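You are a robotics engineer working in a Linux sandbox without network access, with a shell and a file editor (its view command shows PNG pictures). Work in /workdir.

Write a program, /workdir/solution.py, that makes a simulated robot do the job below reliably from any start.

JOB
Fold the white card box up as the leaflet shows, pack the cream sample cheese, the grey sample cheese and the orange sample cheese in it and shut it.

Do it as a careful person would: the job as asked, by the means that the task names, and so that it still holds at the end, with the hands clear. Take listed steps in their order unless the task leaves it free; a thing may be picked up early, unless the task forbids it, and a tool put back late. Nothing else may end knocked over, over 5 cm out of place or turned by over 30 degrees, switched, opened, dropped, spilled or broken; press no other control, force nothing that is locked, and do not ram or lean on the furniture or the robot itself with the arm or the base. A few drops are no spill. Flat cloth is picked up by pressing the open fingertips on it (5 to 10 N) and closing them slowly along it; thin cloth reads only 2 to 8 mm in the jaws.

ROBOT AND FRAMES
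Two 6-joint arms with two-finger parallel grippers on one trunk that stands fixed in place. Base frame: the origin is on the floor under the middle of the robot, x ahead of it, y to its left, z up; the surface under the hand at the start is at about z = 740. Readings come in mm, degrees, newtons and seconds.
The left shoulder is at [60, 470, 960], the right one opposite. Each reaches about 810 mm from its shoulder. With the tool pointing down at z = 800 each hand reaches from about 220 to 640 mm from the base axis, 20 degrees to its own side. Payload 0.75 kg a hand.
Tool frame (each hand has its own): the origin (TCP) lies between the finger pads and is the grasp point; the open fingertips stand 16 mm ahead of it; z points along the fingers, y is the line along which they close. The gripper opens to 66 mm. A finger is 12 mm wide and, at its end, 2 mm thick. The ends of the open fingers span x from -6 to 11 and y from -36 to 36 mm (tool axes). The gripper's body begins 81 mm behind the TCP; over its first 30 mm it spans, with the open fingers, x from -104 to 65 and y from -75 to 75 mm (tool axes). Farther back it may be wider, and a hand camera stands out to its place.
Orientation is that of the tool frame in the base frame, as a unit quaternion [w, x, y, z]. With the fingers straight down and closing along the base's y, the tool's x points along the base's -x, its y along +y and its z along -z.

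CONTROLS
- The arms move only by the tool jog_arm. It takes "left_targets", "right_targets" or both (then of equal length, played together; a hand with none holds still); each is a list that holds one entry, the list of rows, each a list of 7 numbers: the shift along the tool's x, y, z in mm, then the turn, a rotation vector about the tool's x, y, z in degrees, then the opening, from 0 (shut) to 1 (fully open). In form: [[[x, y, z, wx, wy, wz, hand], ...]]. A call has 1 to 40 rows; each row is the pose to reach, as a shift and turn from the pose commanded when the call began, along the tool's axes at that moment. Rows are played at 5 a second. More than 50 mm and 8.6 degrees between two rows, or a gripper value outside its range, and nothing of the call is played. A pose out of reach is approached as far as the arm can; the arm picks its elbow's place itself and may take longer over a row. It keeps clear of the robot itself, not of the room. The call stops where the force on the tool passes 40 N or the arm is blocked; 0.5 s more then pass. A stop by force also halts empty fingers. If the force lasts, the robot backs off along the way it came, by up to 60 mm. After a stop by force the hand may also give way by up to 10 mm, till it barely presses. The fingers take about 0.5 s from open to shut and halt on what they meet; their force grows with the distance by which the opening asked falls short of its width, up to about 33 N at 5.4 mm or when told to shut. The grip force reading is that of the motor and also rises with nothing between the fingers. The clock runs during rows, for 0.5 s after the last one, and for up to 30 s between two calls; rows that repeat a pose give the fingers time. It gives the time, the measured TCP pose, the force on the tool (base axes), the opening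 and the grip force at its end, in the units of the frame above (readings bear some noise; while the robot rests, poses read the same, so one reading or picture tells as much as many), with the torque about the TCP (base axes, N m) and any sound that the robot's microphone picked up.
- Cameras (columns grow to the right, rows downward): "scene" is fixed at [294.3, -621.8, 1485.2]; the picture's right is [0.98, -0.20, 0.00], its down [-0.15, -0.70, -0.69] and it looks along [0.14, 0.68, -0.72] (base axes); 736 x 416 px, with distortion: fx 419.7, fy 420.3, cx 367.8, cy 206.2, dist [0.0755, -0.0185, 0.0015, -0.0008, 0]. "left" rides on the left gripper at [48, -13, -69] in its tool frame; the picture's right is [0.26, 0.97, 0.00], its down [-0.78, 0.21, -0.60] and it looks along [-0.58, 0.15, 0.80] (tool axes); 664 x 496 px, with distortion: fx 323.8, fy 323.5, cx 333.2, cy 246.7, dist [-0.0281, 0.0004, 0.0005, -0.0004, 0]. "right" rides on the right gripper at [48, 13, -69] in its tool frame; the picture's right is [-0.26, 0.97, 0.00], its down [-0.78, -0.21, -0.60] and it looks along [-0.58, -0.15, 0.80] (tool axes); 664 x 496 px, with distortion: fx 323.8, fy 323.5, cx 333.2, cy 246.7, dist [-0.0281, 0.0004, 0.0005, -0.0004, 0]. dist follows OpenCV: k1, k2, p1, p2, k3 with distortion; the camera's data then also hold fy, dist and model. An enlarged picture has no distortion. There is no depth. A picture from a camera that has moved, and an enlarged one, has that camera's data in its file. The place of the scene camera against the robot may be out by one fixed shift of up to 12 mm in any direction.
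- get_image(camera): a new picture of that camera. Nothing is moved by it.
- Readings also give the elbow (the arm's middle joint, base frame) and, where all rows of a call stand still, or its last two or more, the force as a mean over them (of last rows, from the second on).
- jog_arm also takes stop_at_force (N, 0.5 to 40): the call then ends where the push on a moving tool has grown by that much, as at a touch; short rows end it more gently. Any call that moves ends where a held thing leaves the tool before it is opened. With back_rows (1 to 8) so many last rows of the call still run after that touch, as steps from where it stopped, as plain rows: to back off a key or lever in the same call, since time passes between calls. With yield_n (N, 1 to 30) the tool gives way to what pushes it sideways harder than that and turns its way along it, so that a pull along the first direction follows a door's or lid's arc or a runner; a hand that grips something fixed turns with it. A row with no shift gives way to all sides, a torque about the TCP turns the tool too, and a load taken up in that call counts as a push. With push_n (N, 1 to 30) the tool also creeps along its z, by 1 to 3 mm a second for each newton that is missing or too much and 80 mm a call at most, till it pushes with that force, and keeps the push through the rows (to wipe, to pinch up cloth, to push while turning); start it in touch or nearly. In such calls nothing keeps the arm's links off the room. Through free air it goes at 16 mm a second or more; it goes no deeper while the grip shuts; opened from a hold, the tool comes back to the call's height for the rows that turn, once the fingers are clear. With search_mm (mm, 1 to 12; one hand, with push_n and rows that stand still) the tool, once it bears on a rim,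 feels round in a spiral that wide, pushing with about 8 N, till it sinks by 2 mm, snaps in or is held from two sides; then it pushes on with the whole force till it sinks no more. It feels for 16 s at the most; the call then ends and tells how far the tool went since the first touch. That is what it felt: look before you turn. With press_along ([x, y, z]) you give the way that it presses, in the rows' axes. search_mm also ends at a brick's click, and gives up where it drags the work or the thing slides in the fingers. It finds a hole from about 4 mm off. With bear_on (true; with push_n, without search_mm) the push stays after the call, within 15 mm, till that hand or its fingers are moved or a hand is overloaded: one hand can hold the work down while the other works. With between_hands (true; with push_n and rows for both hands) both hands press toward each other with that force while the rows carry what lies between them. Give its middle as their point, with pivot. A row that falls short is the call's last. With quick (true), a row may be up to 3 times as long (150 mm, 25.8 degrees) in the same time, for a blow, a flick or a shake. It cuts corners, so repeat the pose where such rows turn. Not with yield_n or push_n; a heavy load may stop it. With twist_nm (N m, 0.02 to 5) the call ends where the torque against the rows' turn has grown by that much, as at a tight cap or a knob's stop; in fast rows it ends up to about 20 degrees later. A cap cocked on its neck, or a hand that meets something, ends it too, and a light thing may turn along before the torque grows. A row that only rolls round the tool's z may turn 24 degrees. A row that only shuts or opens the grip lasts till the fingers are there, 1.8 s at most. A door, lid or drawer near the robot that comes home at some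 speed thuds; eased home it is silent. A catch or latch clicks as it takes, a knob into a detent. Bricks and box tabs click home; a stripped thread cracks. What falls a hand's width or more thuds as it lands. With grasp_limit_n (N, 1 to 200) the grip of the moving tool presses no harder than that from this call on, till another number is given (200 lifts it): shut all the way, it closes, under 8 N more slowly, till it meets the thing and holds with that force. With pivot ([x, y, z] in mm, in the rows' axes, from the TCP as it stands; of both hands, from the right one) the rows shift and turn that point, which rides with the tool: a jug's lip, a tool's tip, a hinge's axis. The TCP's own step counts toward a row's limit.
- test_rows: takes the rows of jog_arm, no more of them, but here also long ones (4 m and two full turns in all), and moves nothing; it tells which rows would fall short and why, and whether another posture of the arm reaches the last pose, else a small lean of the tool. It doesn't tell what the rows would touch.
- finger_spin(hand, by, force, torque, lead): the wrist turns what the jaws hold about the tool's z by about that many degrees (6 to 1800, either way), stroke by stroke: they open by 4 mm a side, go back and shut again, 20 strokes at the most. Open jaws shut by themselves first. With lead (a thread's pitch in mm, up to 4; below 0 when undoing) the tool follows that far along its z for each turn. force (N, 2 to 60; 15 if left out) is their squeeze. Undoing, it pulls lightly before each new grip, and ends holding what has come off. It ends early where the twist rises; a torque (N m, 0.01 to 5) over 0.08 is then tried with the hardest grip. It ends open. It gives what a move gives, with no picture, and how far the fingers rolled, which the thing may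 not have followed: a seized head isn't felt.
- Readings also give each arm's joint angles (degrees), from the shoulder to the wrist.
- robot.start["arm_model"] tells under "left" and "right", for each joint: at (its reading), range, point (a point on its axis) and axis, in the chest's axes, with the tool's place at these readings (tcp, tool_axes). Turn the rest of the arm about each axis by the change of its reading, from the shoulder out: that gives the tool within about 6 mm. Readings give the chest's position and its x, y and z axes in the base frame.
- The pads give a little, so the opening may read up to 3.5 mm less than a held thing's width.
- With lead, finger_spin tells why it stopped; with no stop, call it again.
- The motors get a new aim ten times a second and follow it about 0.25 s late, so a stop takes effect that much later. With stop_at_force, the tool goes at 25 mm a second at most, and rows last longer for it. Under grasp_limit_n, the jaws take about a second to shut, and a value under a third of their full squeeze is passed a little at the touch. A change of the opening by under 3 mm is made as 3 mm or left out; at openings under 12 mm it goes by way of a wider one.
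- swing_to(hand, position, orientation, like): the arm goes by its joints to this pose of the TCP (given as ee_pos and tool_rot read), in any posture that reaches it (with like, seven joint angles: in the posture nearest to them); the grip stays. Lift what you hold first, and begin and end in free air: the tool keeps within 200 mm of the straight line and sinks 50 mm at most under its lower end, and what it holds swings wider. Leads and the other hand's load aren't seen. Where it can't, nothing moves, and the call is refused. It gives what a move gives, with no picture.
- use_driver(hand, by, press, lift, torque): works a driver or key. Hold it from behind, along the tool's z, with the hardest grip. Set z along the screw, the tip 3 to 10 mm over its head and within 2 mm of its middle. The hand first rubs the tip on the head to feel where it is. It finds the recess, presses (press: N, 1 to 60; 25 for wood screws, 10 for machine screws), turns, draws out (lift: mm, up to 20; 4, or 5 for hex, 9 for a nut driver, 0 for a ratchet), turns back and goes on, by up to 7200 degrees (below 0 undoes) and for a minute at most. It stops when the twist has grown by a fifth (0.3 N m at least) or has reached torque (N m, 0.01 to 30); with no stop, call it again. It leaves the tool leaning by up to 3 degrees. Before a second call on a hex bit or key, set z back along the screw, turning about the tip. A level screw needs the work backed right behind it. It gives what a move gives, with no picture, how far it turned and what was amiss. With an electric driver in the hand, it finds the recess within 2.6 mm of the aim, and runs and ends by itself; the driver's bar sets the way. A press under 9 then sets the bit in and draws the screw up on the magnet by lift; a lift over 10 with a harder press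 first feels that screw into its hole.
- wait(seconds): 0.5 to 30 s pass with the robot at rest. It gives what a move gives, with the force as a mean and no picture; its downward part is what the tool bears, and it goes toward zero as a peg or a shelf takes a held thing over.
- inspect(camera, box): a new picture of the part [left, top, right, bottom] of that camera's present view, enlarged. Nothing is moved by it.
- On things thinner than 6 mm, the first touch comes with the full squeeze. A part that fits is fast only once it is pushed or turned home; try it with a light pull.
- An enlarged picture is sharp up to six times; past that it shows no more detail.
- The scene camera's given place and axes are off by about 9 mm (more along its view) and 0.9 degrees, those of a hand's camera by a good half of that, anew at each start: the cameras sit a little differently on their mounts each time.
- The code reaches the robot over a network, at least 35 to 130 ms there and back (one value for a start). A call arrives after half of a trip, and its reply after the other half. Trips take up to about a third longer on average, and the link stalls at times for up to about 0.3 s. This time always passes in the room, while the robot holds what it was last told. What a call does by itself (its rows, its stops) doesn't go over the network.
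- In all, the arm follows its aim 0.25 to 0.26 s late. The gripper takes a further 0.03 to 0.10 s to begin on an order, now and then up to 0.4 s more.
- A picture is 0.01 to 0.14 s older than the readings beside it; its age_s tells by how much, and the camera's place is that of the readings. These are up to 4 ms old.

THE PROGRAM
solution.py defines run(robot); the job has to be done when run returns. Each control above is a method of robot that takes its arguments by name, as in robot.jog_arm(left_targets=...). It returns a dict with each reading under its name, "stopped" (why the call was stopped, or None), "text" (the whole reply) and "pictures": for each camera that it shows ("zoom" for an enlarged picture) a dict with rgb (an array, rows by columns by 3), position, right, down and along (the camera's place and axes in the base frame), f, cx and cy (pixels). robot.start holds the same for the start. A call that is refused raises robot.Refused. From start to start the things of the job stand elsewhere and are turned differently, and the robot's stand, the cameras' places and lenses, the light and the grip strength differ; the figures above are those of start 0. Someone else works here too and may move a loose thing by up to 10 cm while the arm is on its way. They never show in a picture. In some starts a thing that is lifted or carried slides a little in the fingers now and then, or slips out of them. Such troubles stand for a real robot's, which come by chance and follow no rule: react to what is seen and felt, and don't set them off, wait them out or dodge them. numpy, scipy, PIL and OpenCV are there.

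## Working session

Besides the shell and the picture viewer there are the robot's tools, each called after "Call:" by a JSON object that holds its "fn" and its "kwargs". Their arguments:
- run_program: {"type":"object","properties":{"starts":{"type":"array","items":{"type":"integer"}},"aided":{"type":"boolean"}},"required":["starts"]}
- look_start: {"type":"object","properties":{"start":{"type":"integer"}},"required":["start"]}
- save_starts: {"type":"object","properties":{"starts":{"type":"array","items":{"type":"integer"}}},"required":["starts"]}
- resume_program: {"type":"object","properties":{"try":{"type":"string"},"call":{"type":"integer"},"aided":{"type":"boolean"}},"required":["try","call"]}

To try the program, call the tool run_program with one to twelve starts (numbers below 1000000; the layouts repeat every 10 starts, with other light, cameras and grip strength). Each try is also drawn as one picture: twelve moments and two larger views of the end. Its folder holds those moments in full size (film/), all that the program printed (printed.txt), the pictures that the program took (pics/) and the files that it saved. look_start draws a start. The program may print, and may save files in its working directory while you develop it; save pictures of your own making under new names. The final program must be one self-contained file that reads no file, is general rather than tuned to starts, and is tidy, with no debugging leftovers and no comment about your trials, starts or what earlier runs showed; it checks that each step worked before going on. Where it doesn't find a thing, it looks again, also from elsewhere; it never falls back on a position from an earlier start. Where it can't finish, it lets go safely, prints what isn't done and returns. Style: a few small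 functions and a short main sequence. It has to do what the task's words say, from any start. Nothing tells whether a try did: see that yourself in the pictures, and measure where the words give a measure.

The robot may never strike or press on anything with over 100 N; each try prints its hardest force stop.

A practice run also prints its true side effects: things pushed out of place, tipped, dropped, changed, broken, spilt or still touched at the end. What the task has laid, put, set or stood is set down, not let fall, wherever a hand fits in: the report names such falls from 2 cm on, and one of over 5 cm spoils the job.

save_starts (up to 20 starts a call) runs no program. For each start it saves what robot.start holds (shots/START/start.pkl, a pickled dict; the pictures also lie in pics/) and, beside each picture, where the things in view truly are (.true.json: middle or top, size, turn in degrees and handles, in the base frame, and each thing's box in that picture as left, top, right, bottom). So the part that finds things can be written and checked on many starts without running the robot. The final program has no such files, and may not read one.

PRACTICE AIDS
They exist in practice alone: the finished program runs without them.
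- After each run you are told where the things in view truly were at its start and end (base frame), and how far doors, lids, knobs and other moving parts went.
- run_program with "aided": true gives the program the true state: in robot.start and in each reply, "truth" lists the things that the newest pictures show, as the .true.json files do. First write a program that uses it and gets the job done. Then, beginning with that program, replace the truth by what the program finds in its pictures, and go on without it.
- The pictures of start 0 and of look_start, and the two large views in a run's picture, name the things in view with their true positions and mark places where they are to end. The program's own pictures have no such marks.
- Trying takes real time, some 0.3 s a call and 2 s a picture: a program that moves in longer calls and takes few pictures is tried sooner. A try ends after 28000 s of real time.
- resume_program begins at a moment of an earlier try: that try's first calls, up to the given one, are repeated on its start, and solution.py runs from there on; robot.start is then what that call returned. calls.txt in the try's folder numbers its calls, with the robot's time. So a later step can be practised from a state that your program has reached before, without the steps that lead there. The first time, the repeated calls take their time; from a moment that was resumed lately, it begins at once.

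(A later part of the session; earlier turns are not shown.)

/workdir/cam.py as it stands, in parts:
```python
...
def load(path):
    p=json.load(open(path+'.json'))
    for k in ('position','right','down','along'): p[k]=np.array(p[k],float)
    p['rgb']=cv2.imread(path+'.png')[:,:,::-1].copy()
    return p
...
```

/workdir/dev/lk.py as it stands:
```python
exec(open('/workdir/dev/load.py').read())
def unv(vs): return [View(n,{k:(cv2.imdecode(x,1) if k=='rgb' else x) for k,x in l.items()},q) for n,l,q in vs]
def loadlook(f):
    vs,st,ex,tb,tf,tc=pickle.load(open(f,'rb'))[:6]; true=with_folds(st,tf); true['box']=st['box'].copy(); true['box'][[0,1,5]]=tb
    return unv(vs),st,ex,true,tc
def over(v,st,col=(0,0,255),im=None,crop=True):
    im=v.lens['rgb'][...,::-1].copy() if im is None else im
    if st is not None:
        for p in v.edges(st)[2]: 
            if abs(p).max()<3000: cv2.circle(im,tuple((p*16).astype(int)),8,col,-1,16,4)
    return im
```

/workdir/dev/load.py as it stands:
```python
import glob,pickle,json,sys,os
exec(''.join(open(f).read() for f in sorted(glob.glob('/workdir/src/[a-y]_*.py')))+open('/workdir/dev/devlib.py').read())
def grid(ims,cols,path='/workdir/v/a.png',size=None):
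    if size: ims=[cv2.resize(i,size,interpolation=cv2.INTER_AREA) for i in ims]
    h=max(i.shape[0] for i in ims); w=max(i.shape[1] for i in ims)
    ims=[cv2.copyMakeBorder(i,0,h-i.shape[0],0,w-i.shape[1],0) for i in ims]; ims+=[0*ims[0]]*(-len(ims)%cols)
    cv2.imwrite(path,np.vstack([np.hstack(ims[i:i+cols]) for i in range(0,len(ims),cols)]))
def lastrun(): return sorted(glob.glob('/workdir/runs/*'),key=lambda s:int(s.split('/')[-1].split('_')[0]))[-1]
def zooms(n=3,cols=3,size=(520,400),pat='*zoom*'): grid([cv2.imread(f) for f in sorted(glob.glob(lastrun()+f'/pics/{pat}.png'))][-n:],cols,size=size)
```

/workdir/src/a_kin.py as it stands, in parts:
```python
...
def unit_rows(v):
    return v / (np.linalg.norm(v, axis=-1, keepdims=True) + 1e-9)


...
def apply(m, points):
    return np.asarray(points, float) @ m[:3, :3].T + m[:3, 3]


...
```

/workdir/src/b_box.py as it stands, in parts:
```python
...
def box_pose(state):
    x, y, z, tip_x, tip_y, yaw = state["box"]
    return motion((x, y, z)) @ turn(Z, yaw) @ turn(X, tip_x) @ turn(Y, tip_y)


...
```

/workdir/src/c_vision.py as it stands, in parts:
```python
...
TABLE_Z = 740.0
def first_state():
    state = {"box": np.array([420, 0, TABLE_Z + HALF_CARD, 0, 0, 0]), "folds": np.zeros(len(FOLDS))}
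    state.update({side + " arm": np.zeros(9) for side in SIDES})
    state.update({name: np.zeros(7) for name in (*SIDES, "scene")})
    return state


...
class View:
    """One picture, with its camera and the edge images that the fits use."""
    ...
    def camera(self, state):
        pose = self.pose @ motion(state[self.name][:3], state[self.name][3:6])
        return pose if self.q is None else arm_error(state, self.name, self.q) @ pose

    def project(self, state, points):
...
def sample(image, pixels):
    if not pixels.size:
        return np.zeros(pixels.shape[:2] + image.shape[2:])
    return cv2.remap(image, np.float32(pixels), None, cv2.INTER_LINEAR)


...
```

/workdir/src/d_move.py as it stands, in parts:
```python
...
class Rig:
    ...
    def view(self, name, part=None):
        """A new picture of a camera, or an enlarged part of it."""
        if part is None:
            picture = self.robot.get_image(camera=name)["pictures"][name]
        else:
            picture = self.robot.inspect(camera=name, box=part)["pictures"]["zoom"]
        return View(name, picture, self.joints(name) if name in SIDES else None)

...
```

```bash
cd /workdir; python3 dev/logs.py 58s17 l 206 217; python3 dev/logs.py 57s8 l 182 197;  python3 dev/logs.py 58s15 l 211 224
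```

```text
206 |l w64 tips 3,92,82 3,130,28 e 3,0,-3 F -7,5,5  418,-65,-2 inner=12 rim=60 front=44 be+=91 be-=91 fe+=84 fe-=84 s+=82 s-=82 
207 |l w64 tips 1,81,75 2,119,21 e 2,3,-4 F -7,6,5  418,-65,-2 rim=65 front=41 
208 |l w64 tips -1,34,78 -2,84,35 e -1,-0,-5 F -9,13,4  418,-65,-2 rim=58 back=4 front=89 fe+=99 fe-=96 
209 |l w46 tips 0,48,64 -0,84,31 e -0,-1,-6 F 8,-2,-1  418,-65,-2 rim=61 inner=19 front=92 fe+=105 fe-=105 
210 |l w42 tips 1,45,57 0,84,38 e 1,-1,-0 F -10,18,6  418,-65,-2 back=0 inner=23 
211 |l w39 tips 5,42,53 5,82,45 e -3,-3,6 F -14,21,13  421,-67,-3 rim=54 inner=39 
212 |l w37 tips 5,42,51 6,81,50 e -2,-4,12 F -11,15,17  421,-67,-3 inner=46 rim=51 
213 |l w37 tips 5,42,51 6,81,51 e -2,-5,20 F 1,-9,16  421,-67,-3 inner=41 rim=57 
214 |l w32 tips 6,46,51 6,80,51 e -2,-6,27 F -11,6,18  422,-67,-3  
215 |l w26 tips 8,51,52 9,80,51 e 1,-8,33 F -4,-4,22  423,-68,-4 inner=43 
216 |l w20 tips 13,55,51 13,78,51 e 6,-7,35 F -16,22,27  426,-70,-5 inner=51 
217 |l w11 tips 17,64,53 17,76,52 e 9,-7,37 F -16,22,28  427,-71,-6 rim=74 inner=24 
182 |l w65 tips 1,93,85 2,132,31 e 1,1,0 F -8,6,6  392,-66,-2 inner=10 rim=57 front=46 be-=90 be+=92 fe+=81 fe-=82 s-=83 s+=81 
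183 |l w64 tips 1,79,76 1,117,22 e 1,1,-3 F -7,4,5  392,-66,-2 rim=63 front=42 
184 |l w65 tips -2,32,81 -3,83,38 e -2,-1,-1 F -8,12,4  392,-66,-2 rim=56 front=88 fe-=95 fe+=99 
185 |l w45 tips -2,46,70 -2,80,38 e -2,-4,1 F 4,2,5  393,-67,-2 front=92 fe-=108 fe+=105 
186 |l w42 tips -1,43,59 -1,82,39 e -1,-2,1 F -9,17,6  393,-67,-2 back=0 inner=26 fe-=101 
187 |l w39 tips 1,42,51 1,82,44 e -7,-3,4 F -14,18,12  394,-67,-2 rim=50 inner=46 
188 |l w36 tips 3,50,31 3,88,32 e -5,4,-7 F -11,15,3  394,-67,-2 rim=80 inner=54 front=87 fe+=89 fe-=89 s+=88 s-=88 
189 |l w36 tips 7,53,24 7,92,24 e -1,6,-7 F 10,-16,-3  394,-67,-2 rim=90 
190 |l w30 tips 6,56,20 6,87,20 e -1,2,-4 F 10,-15,-2  394,-67,-2 rim=96 
191 |l w22 tips 6,60,19 6,84,18 e -2,-1,-0 F 9,-15,-1  394,-67,-2 inner=62 
192 |l w20 tips 7,61,19 6,83,19 e -1,-2,3 F -10,16,7  394,-67,-2 inner=70 rim=90 
193 |l w13 tips 7,68,20 7,83,19 e -1,-1,4 F -10,14,9  394,-67,-2 inner=98 rim=73 
194 |l w14 tips 7,68,18 6,83,19 e -1,-2,3 F -7,13,20  394,-67,-2 inner=102 rim=70 
195 |l w9 tips 7,72,18 7,82,17 e -1,0,2 F -9,15,9  394,-67,-2 inner=108 
196 |l w10 tips 7,72,16 7,84,17 e -0,1,1 F -9,16,19  394,-67,-2 inner=100 rim=80 
197 |l w5 tips 8,72,73 8,79,73 e 0,-2,1 F 7,-12,-4  394,-67,-2  
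211 |l w65 tips 1,93,85 1,132,30 e 1,2,-0 F -6,6,5  405,-82,3 inner=12 rim=58 front=45 be+=90 be-=90 fe+=81 fe-=82 s+=81 s-=83 
212 |l w65 tips 2,80,76 2,119,22 e 2,2,-3 F -7,7,4  405,-82,3 rim=61 front=43 
213 |l w65 tips -2,34,80 -2,85,36 e -2,0,-3 F -7,11,3  405,-82,3 rim=56 front=87 fe+=98 fe-=93 
214 |l w44 tips -2,48,67 -2,82,35 e -2,-3,-3 F 5,-1,1  405,-82,3 front=92 fe-=105 fe+=106 
215 |l w42 tips -1,44,58 -1,83,39 e -1,-2,1 F -10,17,6  405,-82,3 inner=29 fe-=101 
216 |l w39 tips 2,41,51 2,81,44 e -6,-4,5 F -12,20,14  407,-83,2 rim=48 inner=49 
217 |l w38 tips 3,41,48 3,81,48 e -5,-4,10 F -10,13,15  407,-83,2 inner=57 
218 |l w36 tips 5,48,39 5,86,39 e -3,1,8 F -0,-4,5  407,-83,2 rim=78 inner=46 front=86 fe+=89 fe-=89 s+=88 s-=88 
219 |l w27 tips 8,55,33 7,84,33 e -0,0,9 F 3,-8,3  407,-83,2 rim=89 inner=50 
220 |l w20 tips 9,61,24 9,83,24 e 1,-1,6 F 5,-12,2  407,-83,2 rim=98 inner=61 
221 |l w18 tips 10,61,24 10,81,24 e 3,-2,8 F -10,18,13  408,-83,2 rim=88 inner=73 
222 |l w9 tips 11,70,25 11,81,24 e 3,-1,9 F -8,13,12  408,-83,2 rim=77 inner=104 
223 |l w9 tips 11,71,23 11,82,24 e 3,-1,8 F -7,14,22  408,-83,2 rim=81 inner=99 
224 |l w4 tips 7,73,72 7,79,72 e -0,-1,-0 F -1,0,-6  408,-84,2  
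```

```bash
cd /workdir; python3 dev/logs.py 58s15 lr 402 413; python3 dev/logs.py 57s8 lr 355 365; python3 - <<'E'
exec(open('/workdir/dev/lk.py').read())
import re
ims=[cv2.imread(sorted(glob.glob(f'runs/{r}/pics/*zoom*.png'))[-2]) for r in ('057_start8','058_start15')]
grid(ims,2)
E
```

```text
402 |l w9 tips 3,99,40 3,106,32 e 3,2,-1 F -4,4,6 |r w8 tips -1,-243,54 -1,-240,64 e -1,2,-1 F -6,-1,5  405,36,4 rim=91 front=89 inner=88 fe+=90 fe-=90 flap=56 w+=92 w-=92 s+=89 s-=89 
403 |l w9 tips 4,84,41 4,90,32 e 4,-0,-1 F -0,5,2 |r w66 tips -2,-107,50 -2,-54,92 e -2,6,1 F -5,-7,5  405,35,4 lid=35 back=90 be+=90 be-=90 
404 |l w9 tips 4,84,40 4,90,32 e 4,-0,-1 F -7,6,3 |r w66 tips -2,-96,34 -3,-37,68 e -2,-0,-3 F -8,-8,5  405,35,4 lid=68 
405 |l w8 tips 4,83,41 4,89,33 e 4,-1,-0 F 1,6,2 |r w59 tips -3,-85,33 -3,-35,68 e -3,-1,-5 F 2,-5,8  405,36,3  
406 |l w54 tips 1,93,104 1,111,51 e 1,3,-2 F -6,4,5 |r w58 tips -2,-88,30 -3,-38,64 e -3,-4,-8 F -0,1,4  405,35,4 lid=73 
407 |l w47 tips 2,64,88 2,82,42 e 2,-2,3 F -8,16,8 |r w59 tips -2,-89,30 -1,-38,64 e -2,-4,-8 F 1,-8,4  408,35,2 flap=70 back=86 lid=78 
409 |l w24 tips 9,73,59 8,92,41 e 8,6,3 F -3,16,-5 |r w57 tips 5,-95,31 6,-41,55 e 6,-11,-7 F -8,-22,7  415,28,3 flap=36 lid=87 
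410 |l w26 tips 0,100,80 0,115,56 e 0,1,3 F 4,-4,-5 |r w55 tips 7,-93,37 7,-38,50 e 7,-9,-1 F -5,-8,15  414,29,4 back=90 flap=8 
412 |l w7 tips -1,134,141 -1,139,134 e -1,-0,1 F 1,-1,-6 |r w57 tips -2,-111,109 -2,-54,125 e -2,-3,-5 F 4,4,-5  412,31,3 lid=58 flap=25 back=67 
413 |l w7 tips -110,150,219 -102,155,219 e -1,1,6 F -6,7,-3 |r w57 tips -109,-262,215 -151,-219,215 e 2,-2,1 F 7,7,1  412,31,3 lid=54 back=52 
355 |l w9 tips 0,99,41 1,105,32 e 0,1,-0 F -6,5,5 |r w8 tips -0,-243,55 -0,-240,64 e -0,2,-1 F -7,-1,5  406,33,3 rim=89 front=89 inner=90 fe+=90 fe-=90 flap=55 w+=93 w-=92 s+=89 s-=89 
356 |l w9 tips 2,83,40 2,90,31 e 2,-1,-2 F -6,4,4 |r w66 tips -3,-108,50 -3,-55,93 e -3,5,2 F -8,-8,5  405,32,3 back=90 lid=33 be+=91 be-=90 
357 |l w9 tips 1,83,39 1,90,31 e 1,-1,-2 F -3,4,3 |r w66 tips -2,-96,34 -3,-36,68 e -3,0,-4 F -8,-8,4  405,32,3 lid=69 
358 |l w8 tips 1,82,40 1,89,32 e 1,-1,-1 F -3,7,4 |r w59 tips -4,-84,34 -4,-34,68 e -4,0,-4 F 4,-2,5  405,32,3  
359 |l w53 tips 1,91,104 1,109,52 e 1,1,-2 F -7,4,5 |r w58 tips -4,-88,32 -4,-38,66 e -4,-3,-6 F 2,3,3  405,32,3  
360 |l w44 tips -0,64,84 -0,82,41 e -0,-2,1 F -8,15,7 |r w59 tips -3,-87,32 -2,-37,67 e -2,-3,-6 F -0,-10,5  406,32,2 flap=88 back=86 lid=78 
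362 |l w17 tips 1,64,65 1,77,51 e 1,-6,10 F -2,12,-2 |r w56 tips -2,-85,35 -0,-33,60 e -1,-1,-2 F -12,-23,7  407,33,2 flap=125 back=88 lid=81 
363 |l w26 tips 2,99,81 2,114,57 e 2,0,4 F 6,-4,-6 |r w54 tips -1,-89,35 -2,-34,48 e -2,-5,-3 F -9,-9,13  406,31,2 lid=94 flap=86 
365 |l w8 tips -1,136,142 -1,142,135 e -1,1,2 F 3,-2,-6 |r w57 tips -1,-111,111 -1,-54,127 e -1,-3,-3 F 4,6,-4  406,31,2  
```

View /workdir/v/a.png

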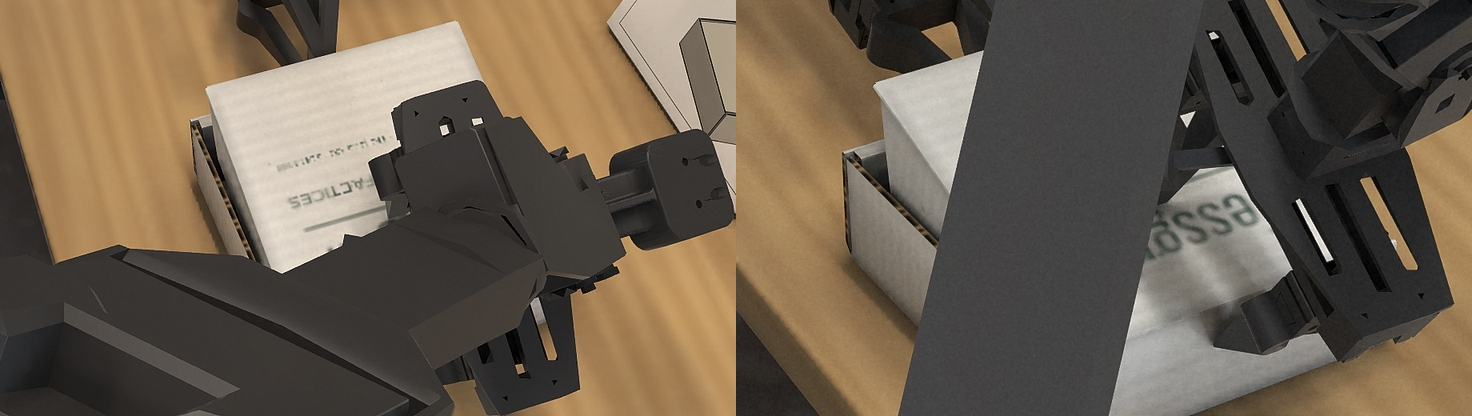

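```bash
cd /workdir; python3 dev/logs.py 58s13 lr 37 49; python3 dev/logs.py 58s17 lr 37 49;  python3 dev/logs.py 58s17 lr 258 262; python3 dev/logs.py 58s15 lr 231 235; grep -h "slid" runs/05[78]*/printed.txt | cut -c1-80
```

```text
37 |l w8 tips -4,45,10 4,52,10 e -5,3,-11 F -9,8,4 |r w8 tips 6,-198,16 1,-189,16 e -3,2,-3 F 1,0,4  489,-54,-3  
38 |l w8 tips 0,41,5 8,49,5 e -1,-0,-1 F 1,0,15 |r w8 tips 7,-198,4 1,-189,4 e -3,2,1 F -4,-3,15  491,-56,-3  
39 |l w9 tips -103,18,3 -95,24,3 e -5,2,-1 F 3,2,2 |r w8 tips -64,-226,5 -70,-217,5 e -5,-2,1 F 8,1,1  419,-68,2  
40 |l w8 tips -103,14,92 -95,20,92 e -5,-2,-2 F -0,1,-5 |r w8 tips -59,-222,98 -65,-213,98 e 1,2,4 F -0,-1,-6  418,-68,2  
41 |l w8 tips -93,160,215 -84,165,215 e -2,-0,2 F 9,-13,2 |r w8 tips -147,-221,217 -153,-212,217 e 0,0,4 F 1,-2,-5  418,-68,2  
45 |l w8 tips -1,43,16 8,49,16 e -1,2,-4 F 1,-2,2 |r w8 tips 11,-201,19 6,-192,19 e 2,-0,0 F 1,1,3  418,-68,2  
46 |l w8 tips -0,43,3 8,49,3 e -0,2,-1 F -4,6,13 |r w8 tips 10,-202,5 6,-192,5 e 1,-1,1 F 2,2,12  419,-68,2  
47 |l w9 tips -22,41,3 -13,47,3 e 3,6,-1 F 3,5,12 |r w8 tips -12,-208,4 -17,-199,4 e -4,-2,1 F 10,2,1  402,-71,2  
48 |l w8 tips -28,34,92 -19,39,92 e -3,-1,-2 F 0,1,-6 |r w8 tips -7,-205,97 -12,-196,97 e 0,1,3 F 0,-1,-6  402,-73,2  
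49 |l w8 tips -90,162,217 -81,166,217 e 1,1,3 F 8,-12,1 |r w8 tips -148,-220,216 -154,-211,216 e -1,1,3 F -0,-1,-4  402,-73,2  
37 |l w8 tips 1,41,10 8,48,10 e -1,-0,-9 F 2,-1,3 |r w8 tips 8,-198,18 3,-190,18 e -1,2,-1 F 2,1,4  481,-2,0  
38 |l w8 tips 2,41,5 9,48,5 e -0,-1,1 F 0,-0,15 |r w8 tips 7,-199,3 2,-191,3 e -2,1,-1 F -1,-1,13  481,-3,0  
39 |l w9 tips -65,-22,5 -56,-15,4 e 4,6,0 F 4,4,7 |r w8 tips -46,-273,3 -51,-264,3 e -4,-4,-1 F 10,1,1  438,-53,2  
40 |l w8 tips -70,-27,91 -61,-22,91 e -2,0,-3 F 1,-0,-6 |r w8 tips -42,-268,97 -46,-259,97 e 0,1,3 F -1,-2,-7  438,-54,2  
41 |l w8 tips -94,159,215 -85,164,215 e 1,1,1 F 9,-13,2 |r w8 tips -155,-216,216 -160,-208,216 e -4,0,2 F 1,-1,-4  438,-54,2  
45 |l w8 tips -3,42,13 6,48,13 e -3,1,-7 F -1,2,3 |r w8 tips 12,-201,16 8,-192,16 e 3,0,-3 F 1,0,3  438,-54,2  
46 |l w8 tips -1,42,5 7,48,4 e -2,1,0 F -1,-0,17 |r w8 tips 11,-202,2 7,-193,3 e 2,-1,-1 F 6,5,12  438,-54,2  
47 |l w8 tips -14,32,5 -6,38,5 e 10,7,0 F 4,5,12 |r w8 tips -9,-219,3 -13,-211,3 e -3,-3,-1 F 9,2,2  428,-64,1  
48 |l w8 tips -24,26,91 -16,31,91 e -0,1,-3 F -1,0,-6 |r w8 tips -5,-215,97 -9,-206,97 e 2,2,4 F -1,0,-7  427,-64,1  
49 |l w8 tips -94,158,210 -85,163,210 e 2,-0,-3 F 5,-7,-2 |r w8 tips -152,-216,215 -157,-208,215 e -1,1,1 F 0,-1,-5  427,-64,1  
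258 |l w8 tips -1,43,24 6,49,24 e -2,1,4 F 1,-3,5 |r w9 tips 7,-200,18 1,-191,18 e -2,0,-0 F 2,2,3  434,-74,-6 inner=33 fe-=84 fe+=83 front=26 rim=89 s-=88 s+=86 
259 |l w8 tips -1,43,5 6,50,5 e -2,2,0 F -6,9,17 |r w9 tips 6,-201,2 0,-192,2 e -3,-0,-1 F -1,-1,10  434,-74,-6 front=8 inner=36 rim=98 s+=84 
260 |l w9 tips -28,45,5 -21,52,5 e -3,3,0 F -2,9,8 |r w9 tips 23,-196,2 17,-187,2 e -2,0,-1 F -11,-4,11  430,-70,-1 front=24 inner=24 rim=65 
261 |l w8 tips -26,41,94 -18,48,94 e -1,-1,-0 F 1,0,-6 |r w9 tips 26,-195,98 20,-186,98 e 0,1,5 F -1,1,-6  431,-70,-1 be-=91 
262 |l w8 tips -95,160,213 -86,165,213 e 0,2,-0 F 7,-11,1 |r w9 tips -151,-215,216 -157,-206,216 e -0,2,2 F 2,1,-2  431,-70,-1  
231 |l w8 tips -1,20,16 8,26,16 e 0,4,-5 F 1,-1,3 |r w9 tips 10,-173,18 5,-164,18 e 1,-2,-0 F 1,0,3  409,-82,2 inner=95 rim=84 front=89 fe-=90 s+=89 s-=89 be+=90 be-=90 
232 |l w8 tips 1,16,9 10,21,9 e 2,-0,4 F -3,3,19 |r w9 tips 10,-174,3 5,-165,3 e 0,-3,-1 F 3,3,13  409,-82,2 inner=90 rim=89 
233 |l w8 tips -9,138,4 -0,144,4 e -1,5,0 F 8,-9,5 |r w9 tips 9,-53,2 2,-45,3 e 0,-2,-1 F -4,-9,12  401,23,5  
234 |l w8 tips -6,135,95 2,141,95 e 1,1,2 F 1,1,-6 |r w9 tips 9,-49,97 2,-41,97 e 0,2,4 F 1,1,-6  401,24,5  
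235 |l w8 tips -111,150,220 -102,156,220 e -3,0,6 F 8,-8,1 |r w9 tips -127,-244,218 -135,-236,218 e 0,-0,5 F 8,6,1  401,24,5  
[44]   slid t=86 392,-69,2 
[211]   slid t=488 401,25,3 
[245]   slid t=550 406,37,0 
[44]   slid t=82 418,-68,2 
[52]   slid t=93 402,-73,2 
[44]   slid t=80 418,-65,3 
[52]   slid t=90 402,-74,3 
[86]   slid t=176 399,-73,2 
[238]   slid t=512 401,24,5 rim=91 inner=88 stops so far: 1, the hardest at 40 N
[272]   slid t=571 408,35,2  stops so far: 1, the hardest at 40 N
[292]   slid t=614 408,38,2  stops so far: 1, the hardest at 40 N
[44]   slid t=80 438,-54,2 
[52]   slid t=90 427,-64,1 
[81]   slid t=168 416,-67,-3 
[234]   slid t=502 425,-68,-1 fe-=84 front=27 inner=24 stops so far: 1, the hard
[265]   slid t=550 431,-70,-1 fe-=84 front=24 stops so far: 2, the hardest at 40
[273]   slid t=561 430,-70,0 rim=63 stops so far: 2, the hardest at 40 N
[281]   slid t=571 430,-70,0  stops so far: 2, the hardest at 40 N
[289]   slid t=582 430,-71,0  stops so far: 2, the hardest at 40 N
trying again: the box could not be slid into reach
```

```bash
cd /workdir; python3 - <<'E'
exec(open('/workdir/dev/lk.py').read())
ims=[]
for s in range(20):
    d=pickle.load(open(f'shots/{s}/start.pkl','rb')); v=View('scene',d['pictures']['scene'])
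    xs,ys=np.meshgrid(np.arange(200,780,1.6),np.arange(440,80,-1.6)); P=np.dstack([xs,ys,0*xs+760])
    ims.append(sample(v.lens['rgb'][...,::-1].copy(),v.project(first_state(),P)))
grid(ims,5)
T=json.load(open(glob.glob('shots/3/pics/*scene*.true.json')[0])); T=T if isinstance(T,list) else T.get('things',T)
print([t['name'] for t in T if 'now' not in t]); print([t for t in T if 'cheese' in t['name']][0])
E
```

```text
['white card box', 'cream sample cheese', 'white card box inside', 'grey sample cheese', 'orange sample cheese']
{'name': 'cream sample cheese', 'centre': [584.0, 215.0, 759.0], 'size': [52.0, 52.0, 38.0], 'yaw': 175.0, 'tilt': 0, 'foot_top_z': [740.0, 778.0], 'box': [302, 154, 321, 174]}
```

View /workdir/v/a.png

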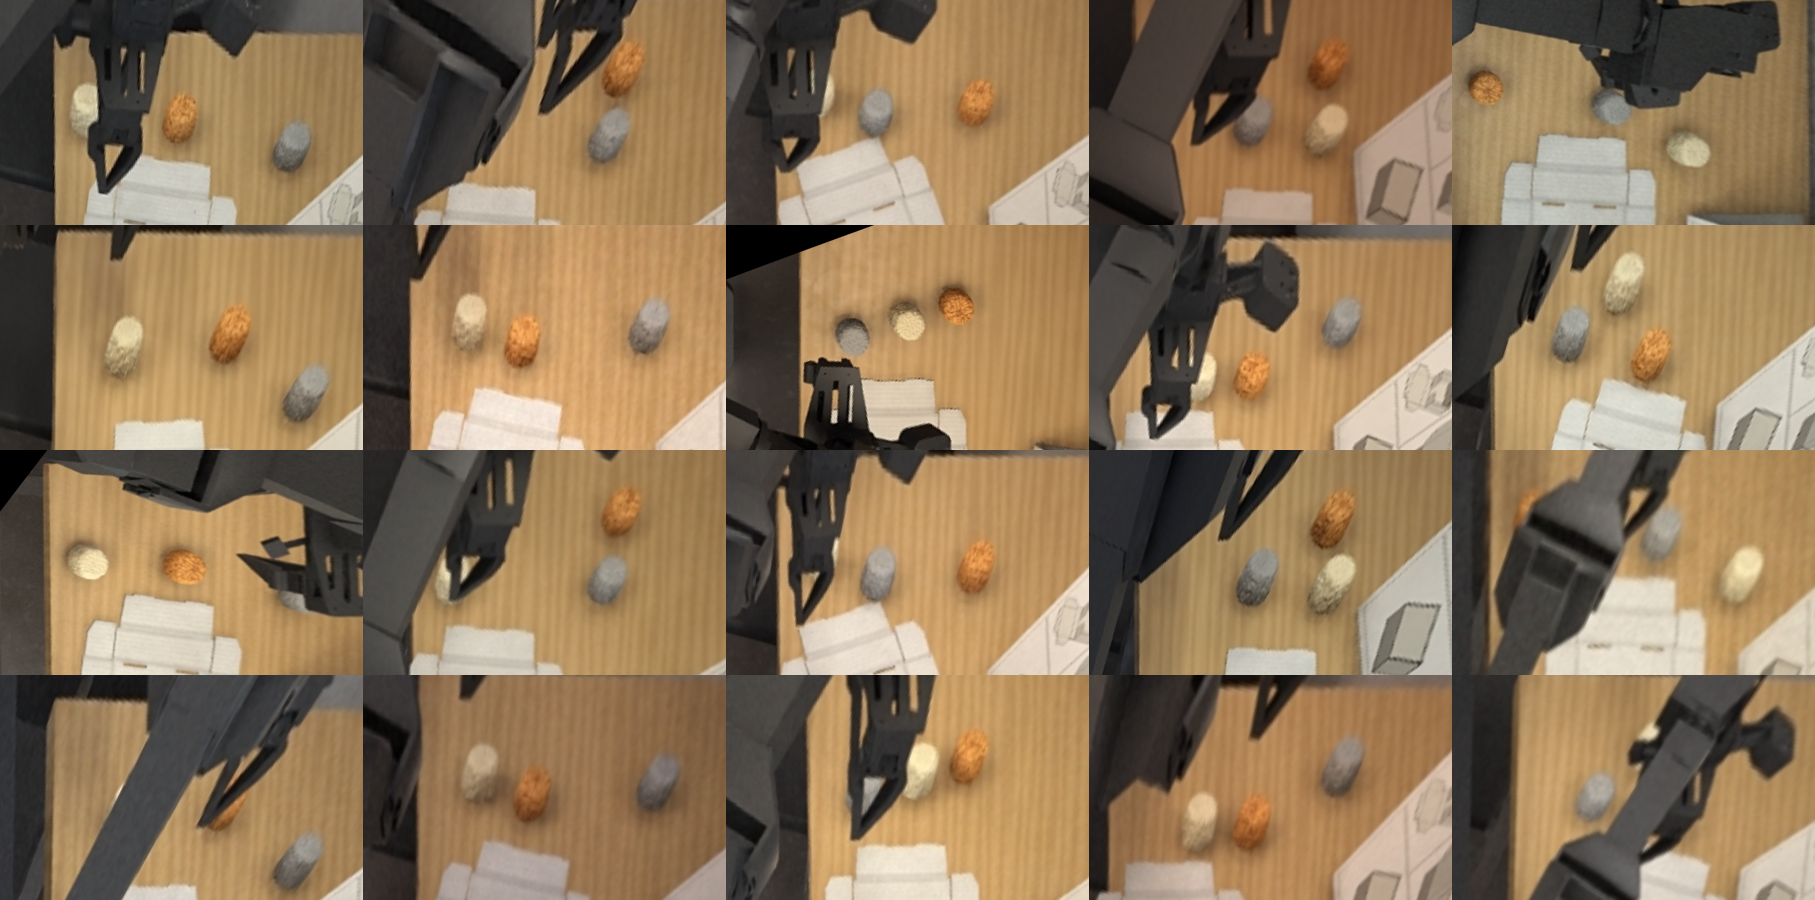

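```bash
cd /workdir; cat > dev/t23.py <<'E'
exec(open('/workdir/dev/lk.py').read())
def lg(v): return np.log(cv2.GaussianBlur(v.rgb,(0,0),1)+10)
M=np.array([[1,-1,0],[0,1,-1],[0,1,0.]]).T
out={k:[] for k in('cream','grey','orange','card','wood')}
def add(v,st,tc,box):
    L=lg(v)@M.astype('f'); xs,ys=np.meshgrid(np.arange(350,650,6.),np.arange(-350,350,6.)); px=v.project(st,np.dstack([xs,ys,0*xs+740]))
    c=sample(L,px)[(sample(v.clear,px)>.9)&(sample(v.wood,px)>.3)]
    if len(c)<200: return
    w=np.median(c,0); out['wood'].append(w)
    for k,p in list(tc.items())+[('card',None)]:
        a=np.arange(0,6.28,.5); P=(np.array(p)+(0,0,17) if p else apply(box,(0,-200,0)))+np.array([[r*np.cos(a),r*np.sin(a),0*a] for r in(5,10,15)]).transpose(0,2,1)
        px=v.project(st,P)
        if (p is None or p[1]>150) and sample(v.clear,px).min()>.9: out[k].append(np.median(sample(L,px).reshape(-1,3),0)-w)
for s in range(20):
    d=pickle.load(open(f'shots/{s}/start.pkl','rb'))
    for cam in('scene','left'):
        T=json.load(open(glob.glob(f'shots/{s}/pics/*scene*.true.json')[0])); T=T if isinstance(T,list) else T['things']
        tc={t['name'].split()[0]:t['centre'] for t in T if 'cheese' in t['name']}; b=[t for t in T if t['name']=='white card box'][0]
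        v=View(cam,d['pictures'][cam]); 
        if cam=='scene': add(v,first_state(),tc,box_pose({'box':[*b['centre'],0,0,b['yaw']-180]}))
for f in glob.glob('runs/05*/look_[01]*')[::3]+glob.glob('runs/05*/look_3*'):
    vs,st,ex,true,tc=loadlook(f); add(vs[1],st,tc,box_pose(true))
for k,v in out.items(): print(k,len(v),np.percentile(v,[2,50,98],0).T.round(2).tolist())
E
python3 dev/t23.py; python3 - <<'E'
exec(open('/workdir/dev/lk.py').read())
ims=[]
for f in ('057_start8/look_304','057_start8/look_308','057_start8/look_354','058_start15/look_355','058_start15/look_373','058_start15/look_391'):
    vs,st,ex,true,tc=loadlook(f'runs/{f}.pkl'); ims.append(over(vs[1],None))
grid(ims,3,size=(500,374))
E
```

```text
cream 25 [[-0.13, -0.12, -0.01], [-0.16, -0.15, -0.02], [-0.1, 0.31, 0.35]]
grey 35 [[-0.19, -0.17, -0.02], [-0.32, -0.31, -0.07], [-0.31, -0.0, 0.05]]
orange 35 [[0.05, 0.17, 0.19], [0.05, 0.21, 0.24], [-0.27, -0.07, -0.01]]
card 27 [[-0.19, -0.18, -0.17], [-0.35, -0.31, -0.3], [-0.79, 0.32, 0.38]]
wood 58 [[0.18, 0.23, 0.28], [0.35, 0.4, 0.43], [4.83, 4.98, 5.2]]
```

View /workdir/v/a.png

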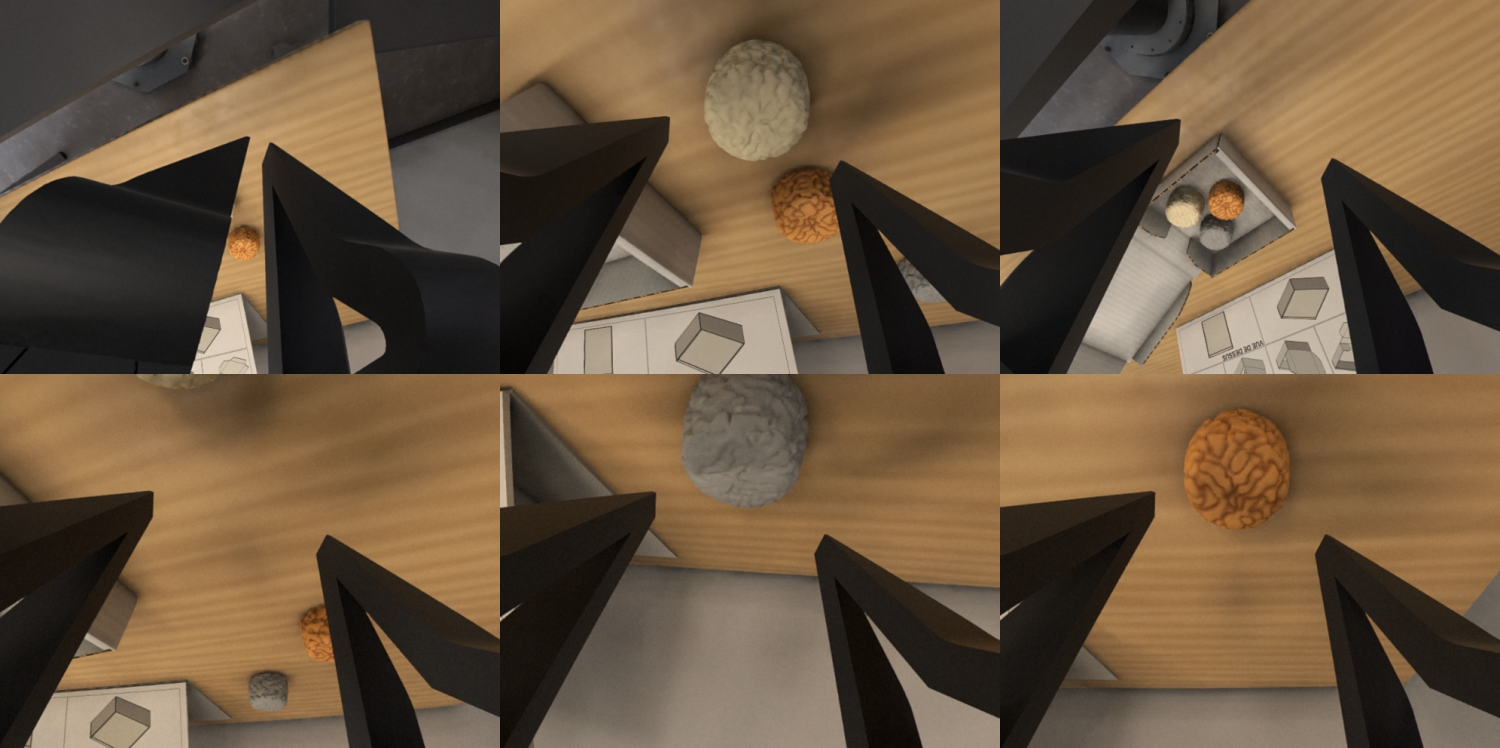

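```bash
cd /workdir; cat > src/h_find.py <<'E'


# ---------------------------------------------------------------- finding the cheeses

CHEESES = {"cream": -0.25, "grey": -0.45, "orange": 0.36}  # log of red over blue, less that of the table
CHEESE_MIDDLE = 18.0


def cheese_score(state, view, name, places, gap):
    """For each place, the share of a cheese's outline that has its colour inside and another colour outside."""
    sight = unit_rows(places - view.camera(state)[:3, 3])[:, None]
    across, angles = unit_rows(np.cross(sight, X)), np.radians(np.arange(0, 360, 12))[:, None]
    out = np.cos(angles) * across + np.sin(angles) * np.cross(sight, across)
    rim = places[:, None] + 18 * unit_rows(out * (1, 1, 0)) + 10 * np.sign(out) * Z + 8 * out
    colour = cv2.GaussianBlur(np.dstack([view.wood, 0.4 * np.log(view.rgb[..., 1] + 20)]), (0, 0), 1.2)
    colour -= np.median(colour[view.wood > 0.35], 0)
    pixels = [view.project(state, rim + step * out) for step in (-15, -gap, gap)]
    core, inner, outer = (sample(colour, p) for p in pixels)
    like = np.exp(-((core[..., 0] - CHEESES[name]) / 0.15) ** 2 - ((inner[..., 0] - CHEESES[name]) / 0.3) ** 2)
    contrast = np.tanh(np.linalg.norm(inner - outer, axis=2) / 0.17) * (inner[..., 1] > -0.4)
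    seen = sample(view.clear, pixels[1]) * sample(view.clear, pixels[2])
    return (like * contrast * seen).sum(1) / np.maximum(seen.sum(1), 0.7 * len(angles))


def spot_cheese(state, view, name, middle, reach):
    """The best place for a cheese within reach mm of a point, and its score."""
    for reach, step, gap in ((reach, 6, 6), (6, 1, 2)):
        steps = np.arange(-reach, reach + 0.1, step)
        places = np.array([(middle[0] + x, middle[1] + y, TABLE_Z + CHEESE_MIDDLE) for x in steps for y in steps])
        scores = cheese_score(state, view, name, places, gap)
        middle = places[scores.argmax()]
    return middle - CHEESE_MIDDLE * Z, cheese_score(state, view, name, middle[None], 4)[0]
E
cat > dev/t24.py <<'E'
exec(open('/workdir/dev/lk.py').read())
def test(tag,v,st,tc,mid,reach):
    s=''
    for k,p in tc.items():
        q,sc=spot_cheese(st,v,k,mid if mid is not None else p,reach); e=q[:2]-p[:2]
        s+=f' | {k[0]} {sc:.2f} '+(f'{e[0]:.0f},{e[1]:.0f}' if abs(e).max()<20 else 'XX')
    print(tag,s)
for s in range(0,20):
    d=pickle.load(open(f'shots/{s}/start.pkl','rb'))
    T=json.load(open(glob.glob(f'shots/{s}/pics/*scene*.true.json')[0])); T=T if isinstance(T,list) else T['things']
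    tc={t['name'].split()[0]:t['centre'] for t in T if 'cheese' in t['name']}
    test(s,View('scene',d['pictures']['scene']),first_state(),tc,(500,200),270)
for f in sorted(glob.glob('runs/05*/cal*')):
    vs,st,pr,tb,tc=pickle.load(open(f,'rb')); test(f[5:16],unv(vs)[-1],st,tc,(500,200),270)
for f in sorted(glob.glob('runs/057*/look_3[0-5]*')+glob.glob('runs/058_start15/look_3[4-9]*')):
    vs,st,ex,true,tc=loadlook(f); t=time.time(); test(f[-7:-4],vs[1],st,tc,None,120)
print(time.time()-t)
E
python3 dev/t24.py
```

```text
0  | c 0.52 3,1 | g 0.52 -7,-5 | o 0.80 -3,-2
1  | c 0.26 XX | g 0.68 3,8 | o 0.75 3,7
2  | c 0.29 -5,12 | g 0.74 -5,11 | o 0.75 -5,14
3  | c 0.63 XX | g 0.72 -7,19 | o 0.72 -6,17
4  | c 0.59 XX | g 0.68 XX | o 0.91 XX
5  | c 0.54 9,-5 | g 0.61 8,-13 | o 0.76 8,-13
6  | c 0.47 -8,8 | g 0.53 -5,5 | o 0.67 -7,4
7  | c 0.50 -16,2 | g 0.79 -16,2 | o 0.88 -15,2
8  | c 0.53 -4,-18 | g 0.66 XX | o 0.69 XX
9  | c 0.54 XX | g 0.62 -15,16 | o 0.74 -17,14
10  | c 0.71 4,-4 | g 0.39 XX | o 0.70 4,-2
11  | c 0.42 -14,12 | g 0.69 0,16 | o 0.74 0,17
12  | c 0.46 XX | g 0.72 -1,-8 | o 0.76 -5,-8
13  | c 0.56 7,15 | g 0.67 3,9 | o 0.68 3,8
14  | c 0.61 XX | g 0.61 XX | o 0.06 XX
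15  | c 0.32 XX | g 0.59 XX | o 0.25 XX
16  | c 0.47 9,7 | g 0.62 9,-4 | o 0.76 9,-1
17  | c 0.65 3,4 | g 0.47 XX | o 0.75 5,3
18  | c 0.59 -2,-10 | g 0.54 -3,-14 | o 0.71 -3,-15
19  | c 0.35 XX | g 0.63 XX | o 0.00 XXTraceback (most recent call last):
  File "/workdir/dev/t24.py", line 14, in <module>
    vs,st,pr,tb,tc=pickle.load(open(f,'rb')); test(f[5:16],unv(vs)[-1],st,tc,(500,200),270)
                   ~~~~~~~~~~~^^^^^^^^^^^^^^
_pickle.UnpicklingError: could not find MARK
```

```bash
cd /workdir; sed -i "s#runs/05\*/cal\*#runs/05*/cal_*#; s/for s in range(0,20)/for s in range(0,0)/" dev/t24.py; python3 dev/t24.py
```

```text
057_start8/  | c 0.76 4,2 | g 0.69 5,3 | o 0.71 3,1
058_start13  | c 0.59 6,4 | g 0.68 4,-1 | o 0.69 3,-4
058_start15  | c 0.29 3,1 | g 0.37 XX | o 0.00 XX
058_start17  | c 0.75 5,-2 | g 0.80 3,-5 | o 0.73 4,-6
300  | c 0.74 3,2 | g 0.95 3,3 | o 0.89 2,2
304  | c 0.09 XX | g 0.39 XX | o 0.80 1,3
308  | c 0.79 3,2 | g 0.19 12,13 | o 0.81 2,3
318  | c 0.84 6,0 | g 0.89 3,2 | o 0.58 4,1
322  | c 0.39 XX | g 0.88 1,3 | o 0.84 4,4
326  | c 0.00 XX | g 0.94 1,3 | o 0.00 XX
336  | c 0.85 6,0 | g 0.79 5,2 | o 0.59 4,1
340  | c 0.50 XX | g 0.24 XX | o 0.84 2,3
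344  | c 0.30 XX | g 0.02 XX | o 0.86 2,3
354  | c 0.82 5,0 | g 0.58 6,2 | o 0.72 3,-2
347  | c 0.77 0,0 | g 0.03 XX | o 0.84 -3,-1
351  | c 0.43 0,-1 | g 0.64 -1,1 | o 0.00 XX
355  | c 0.16 XX | g 0.83 1,0 | o 0.63 -3,0
365  | c 0.85 1,-1 | g 0.26 XX | o 0.79 -3,-1
369  | c 0.32 XX | g 0.94 0,0 | o 0.94 -2,-1
373  | c 0.00 XX | g 0.98 0,0 | o 0.00 XX
383  | c 0.87 0,-1 | g 0.72 -1,0 | o 0.79 -3,-1
387  | c 0.40 XX | g 0.26 XX | o 0.80 -3,0
391  | c 0.00 XX | g 0.00 XX | o 0.92 -2,0
0.16336417198181152
```

```bash
cd /workdir; python3 - <<'E'
import json,glob
for s in range(10):
    tc={}
    for f in glob.glob(f'shots/{s}/pics/*.true.json')+glob.glob(f'shots/{s+10}/pics/*.true.json'):
        T=json.load(open(f)); T=T if isinstance(T,list) else T['things']
        tc.update({t['name'][:2]:t['centre'][:2] for t in T if 'cheese' in t['name']})
    print(s,tc)
E
cat dev/t14.py
```

```text
0 {'cr': [337.0, 265.0], 'gr': [674.0, 209.0], 'or': [491.0, 255.0]}
1 {'cr': [346.0, 221.0], 'gr': [591.0, 218.0], 'or': [614.0, 326.0]}
2 {'cr': [352.0, 282.0], 'gr': [445.0, 251.0], 'or': [605.0, 263.0]}
3 {'cr': [584.0, 215.0], 'gr': [468.0, 230.0], 'or': [588.0, 322.0]}
4 {'cr': [622.0, 210.0], 'gr': [498.0, 277.0], 'or': [295.0, 308.0]}
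5 {'cr': [390.0, 253.0], 'gr': [682.0, 186.0], 'or': [561.0, 280.0]}
6 {'cr': [378.0, 280.0], 'gr': [663.0, 274.0], 'or': [462.0, 252.0]}
7 {'cr': [505.0, 284.0], 'gr': [418.0, 259.0], 'or': [584.0, 308.0]}
8 {'cr': [378.0, 218.0], 'gr': [610.0, 309.0], 'or': [464.0, 221.0]}
9 {'cr': [492.0, 331.0], 'gr': [405.0, 250.0], 'or': [536.0, 220.0]}
def main(rig):
    import json
    rig.work_x=400; rig.state['box'][[0,1,5]]=400,-75,2
    C=[]
    for k in range(10):
        T=[t for c in ('scene','left','right') for kk in (k,k+10) for t in (lambda T:T if isinstance(T,list) else T['things'])(json.load(open(f'shots/{kk}/pics/000_{c}.true.json')))]
        D={t['name']:t for t in T}; print(k,[(n[:4],[int(v) for v in t['centre'][:2]]) for n,t in D.items() if 'cheese' in n or n=='leaflet'],D.get('leaflet',{}).get('yaw'),D.get('leaflet',{}).get('size'))
        C+=[t['centre'][:2] for n,t in D.items() if 'cheese' in n]
    global tell; t0=tell; tell=lambda *a:None
    im=np.full((700,700,3),255,np.uint8); px=lambda P:np.c_[P[:,0]-100,400-P[:,1]].astype(int)
    for i,step in enumerate(FOLDING):
        LOW.clear(); fold_step(rig,*step); P=np.vstack(LOW)
        for h,c in ((785,(200,200,200)),(778,(120,120,120))):
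            for p in np.unique(px(P[P[:,2]<h]),axis=0): cv2.circle(im,p.tolist(),2,c if i<9 else (c[0],c[1],255),-1)
    for c in px(np.array(C)): cv2.circle(im,c.tolist(),26,(255,0,0),1)
    for v in range(100,800,100): cv2.putText(im,str(v),(v-100,12),0,.4,0); cv2.putText(im,str(500-v),(0,v-100),0,.4,0)
    cv2.imwrite('v/a.png',im); SHOTS.clear()
```

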